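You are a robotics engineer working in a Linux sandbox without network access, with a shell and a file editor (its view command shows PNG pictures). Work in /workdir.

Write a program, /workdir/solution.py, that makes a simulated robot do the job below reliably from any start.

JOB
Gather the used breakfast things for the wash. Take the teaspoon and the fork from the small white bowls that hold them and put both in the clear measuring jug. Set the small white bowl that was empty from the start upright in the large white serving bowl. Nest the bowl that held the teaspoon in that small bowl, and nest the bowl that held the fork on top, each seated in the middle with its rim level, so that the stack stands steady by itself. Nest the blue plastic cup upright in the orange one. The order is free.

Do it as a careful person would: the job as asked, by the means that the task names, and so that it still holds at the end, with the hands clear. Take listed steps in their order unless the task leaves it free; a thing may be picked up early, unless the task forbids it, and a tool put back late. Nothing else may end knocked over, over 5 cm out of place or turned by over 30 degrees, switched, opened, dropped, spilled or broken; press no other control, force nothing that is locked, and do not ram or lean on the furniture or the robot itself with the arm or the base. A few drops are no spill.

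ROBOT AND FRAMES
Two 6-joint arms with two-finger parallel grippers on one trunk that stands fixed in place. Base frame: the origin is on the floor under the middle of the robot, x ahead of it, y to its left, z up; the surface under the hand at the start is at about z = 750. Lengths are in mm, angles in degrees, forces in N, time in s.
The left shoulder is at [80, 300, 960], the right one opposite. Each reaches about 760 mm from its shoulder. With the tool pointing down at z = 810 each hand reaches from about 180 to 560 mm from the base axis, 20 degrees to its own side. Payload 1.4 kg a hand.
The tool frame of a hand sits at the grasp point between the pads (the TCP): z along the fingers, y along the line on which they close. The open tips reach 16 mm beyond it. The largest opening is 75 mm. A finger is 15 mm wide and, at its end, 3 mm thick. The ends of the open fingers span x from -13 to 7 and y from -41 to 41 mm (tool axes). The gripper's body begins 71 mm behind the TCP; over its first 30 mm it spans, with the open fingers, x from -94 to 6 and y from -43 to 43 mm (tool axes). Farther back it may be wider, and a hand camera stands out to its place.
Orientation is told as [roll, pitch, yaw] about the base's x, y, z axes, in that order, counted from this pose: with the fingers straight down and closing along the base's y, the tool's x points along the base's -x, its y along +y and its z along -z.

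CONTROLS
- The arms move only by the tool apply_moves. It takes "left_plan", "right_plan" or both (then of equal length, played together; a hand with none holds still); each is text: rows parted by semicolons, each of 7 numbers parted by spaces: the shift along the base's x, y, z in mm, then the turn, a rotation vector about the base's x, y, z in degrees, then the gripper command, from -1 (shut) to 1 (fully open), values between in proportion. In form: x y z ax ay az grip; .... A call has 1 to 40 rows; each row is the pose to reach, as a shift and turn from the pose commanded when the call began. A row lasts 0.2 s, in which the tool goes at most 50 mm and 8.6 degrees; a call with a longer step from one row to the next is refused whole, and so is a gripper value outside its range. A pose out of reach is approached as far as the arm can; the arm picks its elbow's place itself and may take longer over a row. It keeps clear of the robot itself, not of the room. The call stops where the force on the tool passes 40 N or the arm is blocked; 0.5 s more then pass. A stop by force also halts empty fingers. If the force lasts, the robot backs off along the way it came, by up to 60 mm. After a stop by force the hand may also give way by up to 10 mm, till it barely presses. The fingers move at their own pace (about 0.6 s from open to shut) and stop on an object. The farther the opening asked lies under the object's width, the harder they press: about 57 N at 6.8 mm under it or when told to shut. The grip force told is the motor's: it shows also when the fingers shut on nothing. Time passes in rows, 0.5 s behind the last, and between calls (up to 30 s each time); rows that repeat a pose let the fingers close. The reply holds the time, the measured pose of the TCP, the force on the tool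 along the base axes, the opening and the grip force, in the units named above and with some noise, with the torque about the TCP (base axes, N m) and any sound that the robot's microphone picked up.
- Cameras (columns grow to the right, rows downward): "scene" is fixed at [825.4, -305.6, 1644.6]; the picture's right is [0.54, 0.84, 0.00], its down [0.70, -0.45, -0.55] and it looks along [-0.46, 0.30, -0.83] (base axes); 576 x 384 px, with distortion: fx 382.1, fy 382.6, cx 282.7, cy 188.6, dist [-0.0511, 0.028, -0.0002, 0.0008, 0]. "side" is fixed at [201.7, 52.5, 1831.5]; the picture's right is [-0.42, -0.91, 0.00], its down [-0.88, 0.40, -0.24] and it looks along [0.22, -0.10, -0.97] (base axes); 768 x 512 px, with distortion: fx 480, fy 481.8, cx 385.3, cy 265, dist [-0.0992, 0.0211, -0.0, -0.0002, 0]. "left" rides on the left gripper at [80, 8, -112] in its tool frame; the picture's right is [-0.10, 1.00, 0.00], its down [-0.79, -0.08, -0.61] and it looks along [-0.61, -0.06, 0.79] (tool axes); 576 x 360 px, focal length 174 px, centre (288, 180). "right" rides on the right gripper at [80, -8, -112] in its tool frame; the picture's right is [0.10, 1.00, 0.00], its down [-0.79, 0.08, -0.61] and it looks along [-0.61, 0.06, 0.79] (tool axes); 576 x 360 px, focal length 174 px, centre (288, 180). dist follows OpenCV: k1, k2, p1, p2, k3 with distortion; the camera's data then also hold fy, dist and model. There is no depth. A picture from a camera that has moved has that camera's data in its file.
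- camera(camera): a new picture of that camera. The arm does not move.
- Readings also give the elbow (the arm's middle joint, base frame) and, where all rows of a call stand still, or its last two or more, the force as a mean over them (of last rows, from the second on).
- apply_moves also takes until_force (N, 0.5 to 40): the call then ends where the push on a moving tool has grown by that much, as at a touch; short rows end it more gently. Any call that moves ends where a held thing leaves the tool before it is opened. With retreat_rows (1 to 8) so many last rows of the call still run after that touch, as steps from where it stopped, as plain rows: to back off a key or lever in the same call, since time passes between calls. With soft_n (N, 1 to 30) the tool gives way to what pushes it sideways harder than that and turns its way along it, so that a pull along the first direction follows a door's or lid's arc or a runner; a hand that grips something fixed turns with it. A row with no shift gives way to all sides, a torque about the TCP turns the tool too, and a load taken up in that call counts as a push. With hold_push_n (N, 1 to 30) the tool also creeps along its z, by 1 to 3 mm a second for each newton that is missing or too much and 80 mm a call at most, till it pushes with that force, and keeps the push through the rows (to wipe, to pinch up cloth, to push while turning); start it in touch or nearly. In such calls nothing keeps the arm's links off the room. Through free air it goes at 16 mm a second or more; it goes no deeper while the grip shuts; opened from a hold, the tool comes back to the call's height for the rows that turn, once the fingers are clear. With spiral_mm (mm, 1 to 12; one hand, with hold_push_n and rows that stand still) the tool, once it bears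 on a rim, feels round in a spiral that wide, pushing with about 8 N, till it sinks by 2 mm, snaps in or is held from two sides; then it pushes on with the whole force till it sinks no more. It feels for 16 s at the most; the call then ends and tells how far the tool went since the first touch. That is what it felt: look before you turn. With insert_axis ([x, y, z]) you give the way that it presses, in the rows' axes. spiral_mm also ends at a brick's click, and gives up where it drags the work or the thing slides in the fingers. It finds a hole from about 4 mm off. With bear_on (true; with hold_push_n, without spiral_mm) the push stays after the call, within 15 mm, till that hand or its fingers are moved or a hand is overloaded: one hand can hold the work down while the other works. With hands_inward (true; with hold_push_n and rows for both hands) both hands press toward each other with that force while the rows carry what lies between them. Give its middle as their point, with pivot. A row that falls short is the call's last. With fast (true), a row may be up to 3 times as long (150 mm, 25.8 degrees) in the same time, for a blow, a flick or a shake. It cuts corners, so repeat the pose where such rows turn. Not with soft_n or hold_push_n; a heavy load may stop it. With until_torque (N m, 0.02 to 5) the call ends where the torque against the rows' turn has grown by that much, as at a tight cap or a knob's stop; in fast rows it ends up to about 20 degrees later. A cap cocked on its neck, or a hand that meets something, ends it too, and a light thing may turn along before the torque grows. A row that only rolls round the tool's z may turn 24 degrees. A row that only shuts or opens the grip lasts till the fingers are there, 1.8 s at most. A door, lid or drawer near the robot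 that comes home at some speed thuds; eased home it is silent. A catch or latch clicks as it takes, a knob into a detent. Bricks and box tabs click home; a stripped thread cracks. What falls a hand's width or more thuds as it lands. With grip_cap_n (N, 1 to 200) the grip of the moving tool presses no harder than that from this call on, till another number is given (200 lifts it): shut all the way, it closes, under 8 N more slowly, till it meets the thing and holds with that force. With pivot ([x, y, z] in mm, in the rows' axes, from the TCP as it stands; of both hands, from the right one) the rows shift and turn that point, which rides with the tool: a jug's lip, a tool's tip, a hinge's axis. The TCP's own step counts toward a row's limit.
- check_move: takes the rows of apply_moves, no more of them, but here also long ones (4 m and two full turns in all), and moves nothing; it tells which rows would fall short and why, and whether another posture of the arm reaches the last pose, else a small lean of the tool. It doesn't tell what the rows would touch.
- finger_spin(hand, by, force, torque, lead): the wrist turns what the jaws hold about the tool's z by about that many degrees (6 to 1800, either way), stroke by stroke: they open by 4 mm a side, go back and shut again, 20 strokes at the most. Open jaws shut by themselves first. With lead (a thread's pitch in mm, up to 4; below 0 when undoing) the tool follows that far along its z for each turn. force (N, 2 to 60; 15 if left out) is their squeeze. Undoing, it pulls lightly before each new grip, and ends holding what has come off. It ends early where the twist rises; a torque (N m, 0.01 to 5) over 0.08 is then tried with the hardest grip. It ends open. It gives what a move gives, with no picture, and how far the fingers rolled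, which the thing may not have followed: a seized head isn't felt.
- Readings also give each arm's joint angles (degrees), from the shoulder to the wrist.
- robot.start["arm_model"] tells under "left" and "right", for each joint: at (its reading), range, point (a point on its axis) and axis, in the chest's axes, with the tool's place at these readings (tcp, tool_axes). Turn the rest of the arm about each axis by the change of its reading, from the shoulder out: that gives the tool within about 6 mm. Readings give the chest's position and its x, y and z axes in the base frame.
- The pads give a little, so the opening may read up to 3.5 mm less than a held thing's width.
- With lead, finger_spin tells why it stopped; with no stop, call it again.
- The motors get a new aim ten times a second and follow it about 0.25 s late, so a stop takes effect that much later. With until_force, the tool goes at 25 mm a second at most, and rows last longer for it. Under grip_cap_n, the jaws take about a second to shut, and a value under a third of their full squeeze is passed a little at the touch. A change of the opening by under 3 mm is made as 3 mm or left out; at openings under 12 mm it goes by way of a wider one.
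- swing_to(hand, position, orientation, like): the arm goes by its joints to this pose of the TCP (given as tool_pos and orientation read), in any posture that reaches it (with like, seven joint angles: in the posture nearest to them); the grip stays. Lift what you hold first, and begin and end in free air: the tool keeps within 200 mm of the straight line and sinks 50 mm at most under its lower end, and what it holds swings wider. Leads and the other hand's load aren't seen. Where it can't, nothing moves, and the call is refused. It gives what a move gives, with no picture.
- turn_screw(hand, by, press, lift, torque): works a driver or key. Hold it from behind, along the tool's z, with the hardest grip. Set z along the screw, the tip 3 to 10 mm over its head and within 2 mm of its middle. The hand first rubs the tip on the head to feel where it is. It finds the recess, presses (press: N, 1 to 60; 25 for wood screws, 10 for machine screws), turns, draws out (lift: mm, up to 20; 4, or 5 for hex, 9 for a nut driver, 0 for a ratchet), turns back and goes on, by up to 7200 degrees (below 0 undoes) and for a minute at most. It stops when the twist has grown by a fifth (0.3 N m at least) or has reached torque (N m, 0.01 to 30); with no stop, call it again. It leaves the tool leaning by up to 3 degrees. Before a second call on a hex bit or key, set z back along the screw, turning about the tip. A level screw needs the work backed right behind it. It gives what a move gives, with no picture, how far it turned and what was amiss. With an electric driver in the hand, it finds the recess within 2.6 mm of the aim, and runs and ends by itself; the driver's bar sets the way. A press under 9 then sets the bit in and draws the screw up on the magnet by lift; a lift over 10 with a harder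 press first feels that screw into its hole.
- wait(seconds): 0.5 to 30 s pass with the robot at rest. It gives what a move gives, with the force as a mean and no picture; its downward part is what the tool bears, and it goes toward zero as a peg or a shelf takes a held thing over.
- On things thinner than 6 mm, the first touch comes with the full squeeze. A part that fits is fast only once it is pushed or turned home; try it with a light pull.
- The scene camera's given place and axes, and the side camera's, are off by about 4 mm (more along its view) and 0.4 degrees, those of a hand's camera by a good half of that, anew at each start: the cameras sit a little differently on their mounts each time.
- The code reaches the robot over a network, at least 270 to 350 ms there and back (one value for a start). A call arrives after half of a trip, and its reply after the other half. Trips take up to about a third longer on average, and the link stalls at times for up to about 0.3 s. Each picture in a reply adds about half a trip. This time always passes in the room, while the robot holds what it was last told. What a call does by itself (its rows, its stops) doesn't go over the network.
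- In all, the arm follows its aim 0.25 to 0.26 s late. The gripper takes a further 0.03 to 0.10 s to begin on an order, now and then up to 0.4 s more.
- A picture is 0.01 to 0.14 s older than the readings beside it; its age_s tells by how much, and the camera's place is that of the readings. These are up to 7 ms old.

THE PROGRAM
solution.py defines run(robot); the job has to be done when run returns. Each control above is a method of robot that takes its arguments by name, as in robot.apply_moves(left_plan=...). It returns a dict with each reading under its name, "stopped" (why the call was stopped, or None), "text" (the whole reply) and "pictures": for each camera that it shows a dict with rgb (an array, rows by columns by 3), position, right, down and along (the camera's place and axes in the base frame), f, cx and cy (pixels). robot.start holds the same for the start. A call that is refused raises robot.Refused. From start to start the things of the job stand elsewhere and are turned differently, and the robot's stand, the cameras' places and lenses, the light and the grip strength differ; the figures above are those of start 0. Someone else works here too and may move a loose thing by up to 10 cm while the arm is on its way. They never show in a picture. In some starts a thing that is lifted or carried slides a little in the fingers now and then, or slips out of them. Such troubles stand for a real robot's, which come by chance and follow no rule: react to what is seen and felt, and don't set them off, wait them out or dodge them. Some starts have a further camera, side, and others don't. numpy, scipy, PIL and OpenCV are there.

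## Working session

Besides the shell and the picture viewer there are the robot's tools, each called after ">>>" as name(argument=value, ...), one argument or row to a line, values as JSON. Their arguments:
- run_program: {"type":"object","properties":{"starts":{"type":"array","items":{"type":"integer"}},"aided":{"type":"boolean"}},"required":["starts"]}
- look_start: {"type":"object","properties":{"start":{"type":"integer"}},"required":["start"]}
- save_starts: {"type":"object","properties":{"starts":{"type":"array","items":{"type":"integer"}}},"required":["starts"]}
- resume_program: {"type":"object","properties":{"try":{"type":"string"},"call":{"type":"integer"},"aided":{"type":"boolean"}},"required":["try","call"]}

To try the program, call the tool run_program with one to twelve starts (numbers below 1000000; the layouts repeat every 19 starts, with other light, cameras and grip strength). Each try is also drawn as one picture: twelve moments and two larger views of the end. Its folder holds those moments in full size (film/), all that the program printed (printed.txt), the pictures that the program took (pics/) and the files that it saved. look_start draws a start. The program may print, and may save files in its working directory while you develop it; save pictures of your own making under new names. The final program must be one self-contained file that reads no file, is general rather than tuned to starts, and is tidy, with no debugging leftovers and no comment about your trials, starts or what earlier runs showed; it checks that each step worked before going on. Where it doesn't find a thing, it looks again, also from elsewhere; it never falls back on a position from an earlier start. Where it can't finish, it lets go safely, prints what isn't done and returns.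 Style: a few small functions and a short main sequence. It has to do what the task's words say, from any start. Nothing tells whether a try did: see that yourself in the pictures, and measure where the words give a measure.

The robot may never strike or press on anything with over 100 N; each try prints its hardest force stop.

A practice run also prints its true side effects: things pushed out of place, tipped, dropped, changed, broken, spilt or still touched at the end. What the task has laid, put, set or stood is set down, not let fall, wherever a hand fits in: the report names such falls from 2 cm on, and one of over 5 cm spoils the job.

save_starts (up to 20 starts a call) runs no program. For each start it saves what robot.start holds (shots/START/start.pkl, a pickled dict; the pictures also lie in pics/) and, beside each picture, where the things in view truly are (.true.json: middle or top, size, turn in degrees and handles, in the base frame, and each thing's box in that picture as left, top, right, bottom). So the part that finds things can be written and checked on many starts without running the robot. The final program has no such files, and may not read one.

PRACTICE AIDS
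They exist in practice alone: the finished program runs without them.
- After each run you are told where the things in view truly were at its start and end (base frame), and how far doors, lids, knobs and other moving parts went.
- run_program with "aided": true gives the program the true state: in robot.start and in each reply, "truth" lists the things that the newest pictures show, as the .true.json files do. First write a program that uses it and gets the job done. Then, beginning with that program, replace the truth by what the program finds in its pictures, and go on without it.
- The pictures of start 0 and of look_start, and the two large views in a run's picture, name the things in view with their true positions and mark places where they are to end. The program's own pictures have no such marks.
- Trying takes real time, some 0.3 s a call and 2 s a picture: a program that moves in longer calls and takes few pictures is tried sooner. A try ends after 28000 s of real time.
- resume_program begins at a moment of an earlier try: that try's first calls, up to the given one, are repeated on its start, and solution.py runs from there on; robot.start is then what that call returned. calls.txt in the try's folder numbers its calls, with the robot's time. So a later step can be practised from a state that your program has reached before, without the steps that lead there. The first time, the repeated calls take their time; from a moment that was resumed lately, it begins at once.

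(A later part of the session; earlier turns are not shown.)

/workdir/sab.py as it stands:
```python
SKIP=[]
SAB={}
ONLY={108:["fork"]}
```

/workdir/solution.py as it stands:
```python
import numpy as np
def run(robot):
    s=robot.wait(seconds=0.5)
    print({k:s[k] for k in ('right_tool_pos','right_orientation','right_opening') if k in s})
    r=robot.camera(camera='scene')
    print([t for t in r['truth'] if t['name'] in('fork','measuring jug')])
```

View /tmp/m.png

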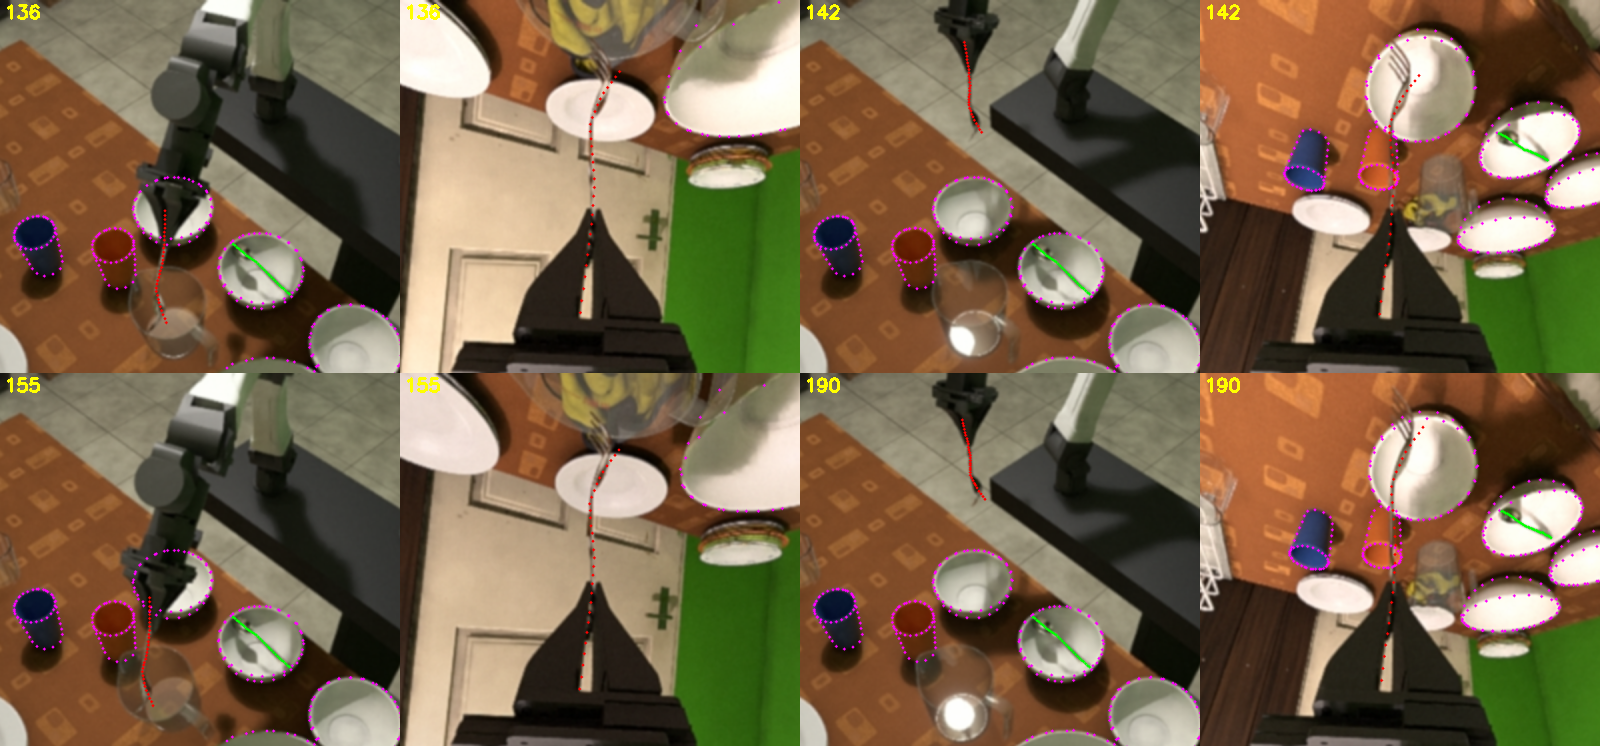

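```bash
cd /workdir; ls; wc -l prog.py; printf 'SKIP=[]\nSAB={}\n' > sab.py; python3 build.py
```

```text
__pycache__
a.pkl
a.txt
aclose.pkl
an1.pkl
an1.py
an10.py
an11.py
an12.py
an13.py
an14.py
an15.py
an16.py
an17.py
an18.py
an19.py
an2.pkl
an2.py
an20.py
an21.py
an22.py
an23.py
an24.py
an25.py
an26.py
an27.py
an28.py
an29.py
an3.py
an30.py
an31.py
an32.py
an33.py
an34.py
an35.py
an36.py
an37.py
an38.py
an39.py
an39b.py
an4.py
an40.py
an41.py
an42.py
an42b.py
an43.py
an44.py
an45.py
an46.py
an47.py
an48.py
an49.py
an5.py
an50.py
an51.py
an52.py
an53.py
an54.py
an55.py
an56.py
an57.py
an58.py
an59.pkl
an59.py
an6.py
an60.py
an61.py
an62.py
an7.py
an8.py
an9.pkl
an9.py
an9.txt
b.pkl
b.txt
bclose.pkl
build.py
c.txt
core.py
crop.py
dev.py
devlib.py
equiv.py
held.py
kin.py
last.sh
lay.py
lc.sh
lg.sh
mock.py
mont.py
mv.py
pics
prog.py
prog_lower.py
prog_v1.py
prog_v10.py
prog_v11.py
prog_v12.py
prog_v2.py
prog_v3.py
prog_v4.py
prog_v5.py
prog_v7.py
prog_v8.py
prog_v9.py
replay.py
replay_old.py
runs
sab.py
see.py
shots
show.py
slide.py
solution.py
start0
truth_all.txt
v1.py
vis0.py
vis1.py
viz
wrap.py
1364 prog.py
1337 lines, longest 120
```

```bash
cd /workdir; sed -n 1,480p prog.py
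```

```text
"""Gathers the breakfast things: the cutlery into the jug, the bowls into a stack, one cup into the other.

Every vessel is a known shape whose outline is fitted to the pictures; the same fit tells how far the cameras and the
hands are from where they are read. Each thing is taken, put in its place and checked there. Lengths are in mm, and
"axes" is a matrix whose columns are a body's axes in the base frame.
"""
from collections import namedtuple
from contextlib import suppress
from itertools import permutations, product

import cv2
import numpy as np
from scipy.linalg import block_diag
from scipy.spatial.transform import Rotation

TABLE = 750.0
ABOVE_ALL = TABLE + 185
X, Y, UP = np.eye(3)
RANDOM = np.random.default_rng(0)

# The robot. The third joint of the readings is not used by the arm.
TOOL_DOWN = np.diag([-1.0, 1.0, -1.0])
HAND_CAMERA = np.array([80, 0, -112])
JOINTS = [0, 1, 3, 4, 5, 6]
JOINT_PLAY = np.radians([0.25, 0.8, 0.45, 0.33, 0.38, 0.32])
STRETCHED_ELBOW = np.radians(34)
# In tool axes. A finger's sections: z, span in x, thickness. The slide, the motor and the camera: spans in x, y and z.
FINGER = [(16, (-4, 3), 3), (0, (-13, 7), 6), (-35, (-27, 7), 14), (-71, (-60, 7), 24)]
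HAND = [((-94, 7), (-45, 45), (-71, -101)), ((-76, -12), (-32, 32), (-101, -150)), ((72, 108), (-24, 24), (-105, -142))]

# Vessels: depth below the rim, outer radius.
BOWL = [(0, 73.6), (1.2, 75), (8, 74), (18, 71.5), (28, 68), (38, 62.5), (48, 55), (58, 44), (67, 31)]
SERVING_BOWL = [(0, 123), (2, 125), (12, 123), (26, 119.5), (41, 113), (56, 104), (71, 90.5), (85, 73.5), (99, 50)]
CUP = [(0, 36.3), (1, 36.5), (50, 32.6), (100, 28.5)]
JUG = [(0, 59.7), (1, 60), (72, 54), (145, 48)]
GLASS = [(0, 39.5), (1, 40), (46, 36), (92, 32)]
# Cutlery, from the handle's end to the tip: way from the grip toward the head, height, half width.
TEASPOON = [(-26, -1, 4), (-2, 0, 4), (32, 6, 2.6), (53, 10, 2), (66, 9, 2.5), (74, 7, 10), (88, 6, 14), (101, 6, 12),
            (112, 7, 4)]
FORK = [(-64, -3, 5.5), (-12, 0, 5), (23, 0, 3.2), (46, -3, 3), (58, -5, 7), (72, -6, 11), (100, 1, 12), (130, 15, 10)]
# How well a thing has to match the pictures to count as seen.
LEAST_SHARE = {"white": 0.38, "blue": 0.28, "orange": 0.25, "clear": 0.18, "steel": 0.25}
# How far a vessel's pose may be off: shifts in mm and turns in radians, in its own axes.
ON_TABLE = np.array([6, 6, 0.2, 0.002, 0.002, 0.002])
ANYHOW = np.array([4, 4, 4, 0.06, 0.06, 0.06])

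Match = namedtuple("Match", "share centre axes")


class Trouble(Exception):
    """A step did not go as planned."""


def trace(*a):
    pass


# Geometry

def length(v):
    return np.linalg.norm(v, axis=-1)


def unit(v):
    return v / np.maximum(length(v)[..., None], 1e-9)


def bearing(v):
    return np.degrees(np.arctan2(v[1], v[0]))


def ramp(value, low, high):
    return np.clip((value - low) / (high - low), 0, 1)


def grid(*values):
    return [v.ravel() for v in np.meshgrid(*values, indexing="ij")]


def box(xs, ys, zs):
    return np.stack(grid(xs, ys, zs), 1).astype(float)


def ring(count):
    angle = np.linspace(0, 2 * np.pi, count, endpoint=False)
    return np.stack([np.cos(angle), np.sin(angle), 0 * angle], 1)


def resample(rows, run, marks):
    return np.stack([np.interp(marks, run, column) for column in rows.T], -1)


def apply(matrix, v):
    return (matrix @ np.asarray(v, float)[..., None])[..., 0]


def as_axes(vectors):
    return Rotation.from_matrix(np.array(vectors).T).as_matrix()


def turn(vector):
    """Rotation matrices from rotation vectors of any leading shape."""
    return Rotation.from_rotvec(vector.reshape(-1, 3)).as_matrix().reshape(vector.shape + (3,))


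def about(axis, degrees):
    return turn(np.radians(degrees)[..., None] * axis)


def turn_between(start, end):
    """Rotation vectors that take the axes start to the axes end."""
    change = end @ np.swapaxes(start, -1, -2)
    return Rotation.from_matrix(change.reshape(-1, 3, 3)).as_rotvec().reshape(change.shape[:-1])


def placed(points, centres, axes):
    """Points of a body's own frame in the base frame, for each of the body's poses."""
    return centres[..., None, :] + points @ np.swapaxes(axes, -1, -2)


def moved(twists, lever):
    """Twists (rows of a shift and a turn) as they act on a point at the end of that lever."""
    return np.hstack([twists[:, :3] + np.cross(twists[:, 3:], lever), twists[:, 3:]])


# Where to search: the squares of the table, the shifts within one, the tilts of a fallen vessel, places to look at.
TILES = box([330, 530, 730], np.arange(-500, 501, 200), [0])
SHIFTS = np.pad(box(*[np.arange(-104, 105, 4)] * 2, [0]), ((0, 0), (0, 3)))
TILTS = turn(np.radians([tilt for tilt in box(*[np.arange(-48, 49, 12)] * 2, [0]) if length(tilt) < 50]))
LOOKOUTS = box([450, 650], [-300, 0, 300], [TABLE + 150])


# What carries the cameras

class Stand:
    """A fixed camera. error holds the shift and the turn that give its true pose."""

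    def __init__(self, name, picture):
        self.name, self.place = name, np.array(picture["position"])
        self.error, self.first_rgb = np.zeros(6), None

    def correct(self, place, axes):
        return place + self.error[:3], turn(self.error[3:]) @ axes

    def twists(self, point):
        return moved(np.eye(6), point - self.place)


class Arm:
    """q holds the joint readings, aim their command, error the joints' offsets and a shift that give the true pose."""

    def __init__(self, robot, name):
        model, chest = robot.start["arm_model"][name], np.array(robot.start["chest position"])
        self.robot, self.name = robot, name
        self.pivots, self.spindles = np.array(model["point"])[JOINTS] + chest, unit(np.array(model["axis"])[JOINTS])
        self.tcp, self.tool = np.array(model["tcp"]) + chest, as_axes(model["tool_axes"])
        self.low, self.high = np.radians(np.add(model["range"], [2, -2]))[JOINTS].T
        self.low[2] = STRETCHED_ELBOW
        self.error, self.lag, self.grip, self.load = np.zeros(9), np.zeros(6), 75, None
        self.q = self.zero = np.radians(model["at"])[JOINTS]
        self.read(robot.start)
        self.aim = self.seen_at = self.q

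    def forward(self, q, error=np.zeros(9)):
        """The tool's place and axes, the joints' places, and the Jacobian (turns scaled by 200 mm)."""
        axes, shift, pivots, spindles = np.eye(3) + 0 * q[..., :1, None], error[6:], [], []
        for i, (pivot, spindle) in enumerate(zip(self.pivots, self.spindles)):
            pivots.append(axes @ pivot + shift)
            spindles.append(axes @ spindle)
            axes = axes @ turn(spindle * (q[..., i, None] + error[i] - self.zero[i]))
            shift = pivots[-1] - axes @ pivot
        place, pivots, spindles = axes @ self.tcp + shift, np.stack(pivots, -2), np.stack(spindles, -2)
        jacobian = np.concatenate([np.cross(spindles, place[..., None, :] - pivots), 200 * spindles], -1)
        return place, axes @ self.tool, pivots, jacobian

    def solve(self, place, axes, error, seed):
        """Joint readings for tool poses, and by how much they miss."""
        q, low = np.broadcast_to(seed, place.shape[:-1] + (6,)), np.minimum(self.low, seed)
        for _ in range(20):
            now, now_axes, _, jacobian = self.forward(q, error)
            miss = np.concatenate([place - now, 200 * turn_between(now_axes, axes)], -1)
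            damping = (20 + length(miss) ** 2 / 2)[..., None, None] * np.eye(6)
            normal, pull = jacobian @ np.swapaxes(jacobian, -1, -2) + damping, jacobian @ miss[..., None]
            stuck = np.where(np.linalg.solve(normal, pull)[..., 0] > 0, q >= self.high, q <= low)
            q = np.clip(q + np.linalg.solve(normal + 1e12 * stuck[..., None] * np.eye(6), pull)[..., 0], low, self.high)
        return q, length(miss)

    def slack(self, place, axes):
        """Degrees left to the nearest joint limit; negative out of reach."""
        q, miss = self.solve(place, axes, self.error, self.zero)
        return np.degrees(np.minimum(q - self.low, self.high - q)).min(-1) - miss

    def pose(self):
        return self.forward(self.q, self.error)[:2]

    def correct(self, place, axes):
        """The true pose of what rides on the hand, from the pose that is read."""
        (read, read_axes, *_), (true, true_axes) = self.forward(self.q), self.pose()
        return true + true_axes @ read_axes.T @ (place - read), true_axes @ read_axes.T @ axes

    def twists(self, point):
        """How each part of the error shifts and turns what rides on the hand."""
        place, _, _, jacobian = self.forward(self.q, self.error)
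        return moved(np.vstack([jacobian / np.repeat([1, 200], 3), np.eye(3, 6)]), point - place)

    def doubt(self, degrees, shift):
        """The covariance of joint offsets that leave the tool's place as it is, and of shifts."""
        offsets = np.radians(degrees)[:, None] * np.hstack([np.eye(6), -self.forward(self.q)[3][:, :3]])
        return offsets.T @ offsets + np.diag([0] * 6 + [shift ** 2] * 3)

    def read(self, reply):
        """Takes over the readings. Returns how far a joint has turned since the last ones."""
        place, before = np.array(reply[self.name + "_tool_pos"]), self.q
        axes = Rotation.from_euler("xyz", reply[self.name + "_orientation"], degrees=True).as_matrix() @ TOOL_DOWN
        self.q = self.solve(place, axes, np.zeros(9), np.radians(reply[self.name + "_joint angles"])[JOINTS])[0]
        self.opening = reply[self.name + "_opening"]
        if self.load:
            self.load.follow()
        return np.degrees(np.abs(self.q - before).max())

    def play(self, aims):
        """One call through these commanded postures. Returns how far a joint has turned in it."""
        places, axes = self.forward(np.vstack([self.aim, aims]))[:2]
        rows = np.hstack([places - places[0], np.degrees(turn_between(axes[0], axes))])[1:]
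        plan = "; ".join(" ".join(f"{value:.2f}" for value in [*row, self.grip / 37.5 - 1]) for row in rows)
        reply = self.robot.apply_moves(**{self.name + "_plan": plan})
        stopped = reply["stopped"] or ("out of reach" if "out of reach" in reply["text"] else "")
        turned, self.aim = self.read(reply), aims[-1]
        if stopped:
            self.aim, self.lag = self.q, np.zeros(6)
        if self.load and (self.opening < 0.6 or "left the tool" in stopped):
            stopped = f"the {self.load.name} is not in the fingers"
            self.load.lose()
        if stopped:
            raise Trouble(stopped)
        return turned

    def sag(self):
        """How far the joints rest off their command beyond their play; no more than the load can cause."""
        most = np.radians(3.5 if isinstance(self.load, Vessel) else 0.8)
        return np.clip(self.aim - self.q - self.lag, -most, most)

    def follow(self, postures, pace=1.0):
        """Goes through joint postures; each joint is led by its sag and by the play that its friction gives it."""
        aims, sag = [self.aim], self.sag()
        play = JOINT_PLAY + np.abs(sag) / 5 * bool(self.load)
        for before, posture in zip([self.q, *postures], postures):
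            self.lag = np.clip(self.lag + 10 * (posture - before), -play, play)
            aims.append(np.clip(posture + sag + self.lag, self.low - 0.02, self.high + 0.02))
        self.sweep(np.array(aims), pace)

    def sweep(self, aims, pace):
        """Plays commanded postures at an even pace, and waits till the arm is at rest."""
        places, axes = self.forward(aims)[:2]
        rows = np.maximum(length(np.diff(places, axis=0)) / 26, length(turn_between(axes[:-1], axes[1:])) / 0.09)
        run = np.r_[0, rows.cumsum()]
        aims = resample(aims, run, np.linspace(0, run[-1], int(run[-1] / pace) + 2))
        for first in range(1, len(aims), 32):
            self.play(aims[first:first + 32])
        for _ in range(6):
            if self.play(aims[-1:]) < 0.5:
                break
            trace("moving", np.degrees(self.q[2]))

    def line(self, place, axes=None, pace=0.5):
        start, start_axes = self.pose()
        share = np.linspace(0, 1, 2 + int(length(place - start) / 25))[1:, None]
        spin = turn_between(start_axes, start_axes if axes is None else axes)
        path = start + share * (place - start), turn(share * spin) @ start_axes
        self.follow(self.solve(*path, self.error, self.q)[0], pace)

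    def shift(self, way):
        self.line(self.pose()[0] + way)

    def unload(self):
        """Leaves the load's weight to what it stands on, so that the hand doesn't spring up as it opens."""
        self.sweep(np.array([self.aim, self.q + self.lag]), 0.3)

    def jaws(self, opening):
        self.grip = opening
        self.play(np.array([self.aim, self.aim]))


def hand_parts(opening):
    """The corners of the hand's convex parts in tool axes: two fingers, the slide, the motor, the camera."""
    finger = np.vstack([box(xs, [opening / 2, opening / 2 + thickness], [z]) for z, xs, thickness in FINGER])
    return [finger * [1, -1, 1], finger] + [box(*spans) for spans in HAND]


def hand_skin(opening):
    """Points spread over the hand and the camera's stalk, in tool axes."""
    points = [np.linspace(finger[:-4], finger[4:], 5).reshape(-1, 3) for finger in hand_parts(opening)[:2]]
    points += [box(*(np.linspace(*span, count) for span, count in zip(spans, (5, 5, 2)))) for spans in HAND]
    return np.vstack(points + [np.linspace([-10, 0, -130], [72, 0, -125], 5)])


# Things

class Thing:
    """centre and axes are its pose: the one it was laid in, carried along by the arm that holds it, plus its error."""

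    def __init__(self, name):
        self.name, self.arm, self.inside, self.home, self.taken_from = name, None, None, None, None
        self.lay(np.zeros(3), np.eye(3))
        self.lost, self.fell = True, False

    def frame(self):
        return self.arm.pose() if self.arm else (np.zeros(3), np.eye(3))

    def lay(self, centre, axes, arm=None):
        if self.arm:
            self.arm.load = None
        if arm:
            arm.load = self
        self.arm, self.error, self.lost = arm, np.zeros(6), False
        origin, frame = self.frame()
        self.laid = frame.T @ (centre - origin), frame.T @ axes
        self.follow()

    def lose(self):
        self.lay(self.centre, self.axes)
        self.lost, self.fell, self.inside = True, True, None

    def follow(self):
        origin, frame = self.frame()
        self.centre = origin + frame @ (self.laid[0] + self.laid[1] @ self.error[:3])
        self.axes = frame @ self.laid[1] @ turn(self.error[3:])

    def hold(self):
        """The tool's pose in the thing's own frame."""
        place, axes = self.frame()
        return self.axes.T @ (place - self.centre), self.axes.T @ axes

    def containers(self):
        return [self.inside, *self.inside.containers()] if self.inside else []


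class Vessel(Thing):
    """centre is the middle of the rim; seat is the height of its rim over that of the vessel it is to stand in."""
    open_to_take, open_to_leave, leeway, highest_release = 36, 15, 3.5, 10

    def __init__(self, name, colour, profile, seat=None):
        super().__init__(name)
        self.colour, self.profile, self.seat = colour, profile, seat
        self.depths, self.radii = np.array(profile, float).T
        self.height = self.depths[-1]

    def radius(self, depth):
        return np.interp(depth, self.depths, self.radii)

    def surface(self, count=72):
        """Rings on the outer wall; the second one is the rim's outer edge."""
        rings = self.radii[:, None, None] * ring(count) - self.depths[:, None, None] * UP
        return placed(rings.reshape(-1, 3), self.centre, self.axes)

    def rim(self, count=72):
        return self.surface(count)[count:2 * count]

    def twists(self, point):
        return moved(block_diag(self.axes.T, self.axes.T), point - self.centre)

    def distance(self, points):
        """How far these points are from its wall; the jug's handle may be on any side."""
        own = (points - self.centre) @ self.axes
        depth, out = -own[..., 2], length(own[..., :2])
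        wall = np.maximum(-depth, np.abs(out - self.radius(depth) + 2) - 2)
        handle = np.maximum(8 - depth, np.abs(out - 80) - 22) + 3
        return np.minimum(wall, handle) if self.profile is JUG else wall

    def covers(self, point):
        return length((point - self.centre)[:2]) < self.radii[0]

    def ground(self, points):
        """The height of its inside under these points."""
        out = length(points[..., :2] - self.centre[:2])
        depth = np.interp(out + 5, self.radii[:0:-1], self.depths[:0:-1])
        return np.where(out < self.radii[1], self.centre[2] + 1 - np.minimum(depth, self.height - 8), TABLE)

    def slides(self):
        """The twists by which it may slide and swing between the pads."""
        place, axes = self.hold()
        twists = block_diag(axes.T * [[4], [1], [5]], axes.T * [[0.15], [0.12], [0.04]])
        return moved(twists, -place - 10 * axes[:, 2])

    def grips(self):
        """Ways to pinch the rim: the tool's poses in the vessel's frame, and how awkward they are."""
        wall, depth = (17, 17) if self.profile is BOWL else (5, 13)
        lean, side = grid([10, 20, 30, 40, 48, 56, 64], [-1, 1])
        axes = about(Y, wall) @ about(UP, 90 * side) @ about(Y, -lean) @ TOOL_DOWN
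        tips = [self.radius(depth) - 0.5, 0, -depth] + np.outer(0.65 * depth * np.tan(np.radians(lean)) * side, Y)
        return tips - 16 * axes[..., 2], axes, lean / 3 + np.maximum(lean - 45, 0) / 2

    def sides(self):
        """Turns about itself that leave it as it is for the fingers, and how awkward they are."""
        return about(UP, np.arange(0, 360, 10)), 0

    def seats(self, target, arm):
        """Poses from the target's rim in which to leave it, the ways up from there, and how awkward they are."""
        highest_rim = max(vessel.centre[2] for vessel in [target, *target.containers()])
        rise = highest_rim - target.centre[2] + self.height - self.seat + 25
        spring_on_landing = 2 * unit((target.centre - arm.pivots[0]) * [1, 1, 0]) * (self.profile is BOWL)
        return np.tile(self.seat * UP - spring_on_landing, (36, 1)), self.sides()[0], np.tile(rise * UP, (36, 1)), 0

    def stages(self, top):
        """The heights over its seat at which to look on the way down."""
        return self.height - self.seat + 12, self.height - self.seat - 15, 12, -2

    def seated(self, target):
        """Whether it was set down upright in the middle of the target, all the way down."""
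        offset, tilt = self.centre - target.centre, np.degrees(length(self.axes[:2, 2]))
        centred = length(offset[:2]) < (9 if target.profile is SERVING_BOWL else 6)
        return self.inside is target and not self.fell and centred and abs(offset[2] - self.seat) < 5 and tilt < 3.5


class Utensil(Thing):
    """centre is the grip on the handle; the first axis points to the head, the third off the upper face.

    strokes are the short lines of its outline, where edges should be, and some beyond its ends, where none should.
    """
    open_to_take, open_to_leave, leeway, highest_release = 26, 20, 8, 40

    def __init__(self, name, stations):
        super().__init__(name)
        stations = np.array(stations, float)
        along, height, width = resample(stations, stations[:, 0], np.linspace(*stations[[0, -1], 0], 30)).T
        self.spine, self.middle = np.stack([along, 0 * along, height], 1), (along[0] + along[-1]) / 2 * X
        sides = [self.spine + np.outer(side * width, Y) for side in (-1, 1)]
        border = np.vstack([sides[0], sides[1][::-1]])
        beyond = np.vstack([side[[0, 0, -1, -1]] + np.outer([-8, -14, 8, 14], X) for side in sides])
        self.strokes = np.vstack([border, beyond - 2.5 * X]), np.vstack([np.roll(border, 1, 0), beyond + 2.5 * X])
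        self.worth = np.r_[np.ones(len(border)), -np.ones(len(beyond))]
        self.margin = np.vstack([border + 5 * step for step in np.vstack([np.eye(3), -np.eye(3)])])

    def surface(self, count=None):
        return placed(self.spine, self.centre, self.axes)

    def distance(self, points):
        own = (points - self.centre) @ self.axes
        return length(own - np.clip(own, self.spine[0] * X, self.spine[-1] * X)) - 10

    def midpoint(self):
        return self.centre + self.axes @ self.middle

    def turn_over(self):
        for points in (self.spine, self.margin, *self.strokes):
            points[:, 2] *= -1

    def grips(self):
        angle, along = grid([-12, 0, 8, 16, 24, 32, 45], [0, 8, 18, 32])
        axes = about(Y, -angle) @ about(UP, 180) @ TOOL_DOWN
        return resample(self.spine, self.spine[:, 0], along) - 5 * axes[..., 2], axes, along / 3

    def sides(self):
        roll = np.arange(-40, 41, 10)
        return about(X, roll), (roll / 9) ** 2

    def seats(self, jug, arm):
        """Head down, with the tip as near the floor as may be and the handle leaning away from the arm."""
        swing, lean, farthest, aside, height = grid(
            np.arange(-45, 46, 15), [6, 14, 22, 30], [-26, 5], [-20, 0, 20], [16, 25, 38, 54, 75])
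        heading = about(UP, bearing(jug.centre - arm.pivots[0]) + swing)
        axes = heading @ about(Y, 90 + lean) @ about(X, 180)
        ahead = np.clip(32 - 133 * np.tan(np.radians(lean)), -30 + np.abs(aside) / 3, farthest)
        tips = apply(heading, np.c_[ahead, aside, 0 * aside])
        centres = tips + np.outer(height - jug.height, UP) - axes @ self.spine[-1]
        awkward = np.abs(swing) / 20 - lean / 4 + np.abs(aside) / 5
        awkward += np.interp(height, [16, 25, 54, 75], [0, 12, 115, 150])
        return centres, axes, np.outer(jug.height + 31 - height, UP) - 0.3 * tips, awkward

    def stages(self, top):
        return top * np.array([0.9, 0.6, 0.3, 0.13, 0])

    def seated(self, jug):
        return self.inside is jug


# Pictures

class View:
    """A picture. clear marks the pixels that the robot doesn't hide, fit counts each vessel's outline points."""
```

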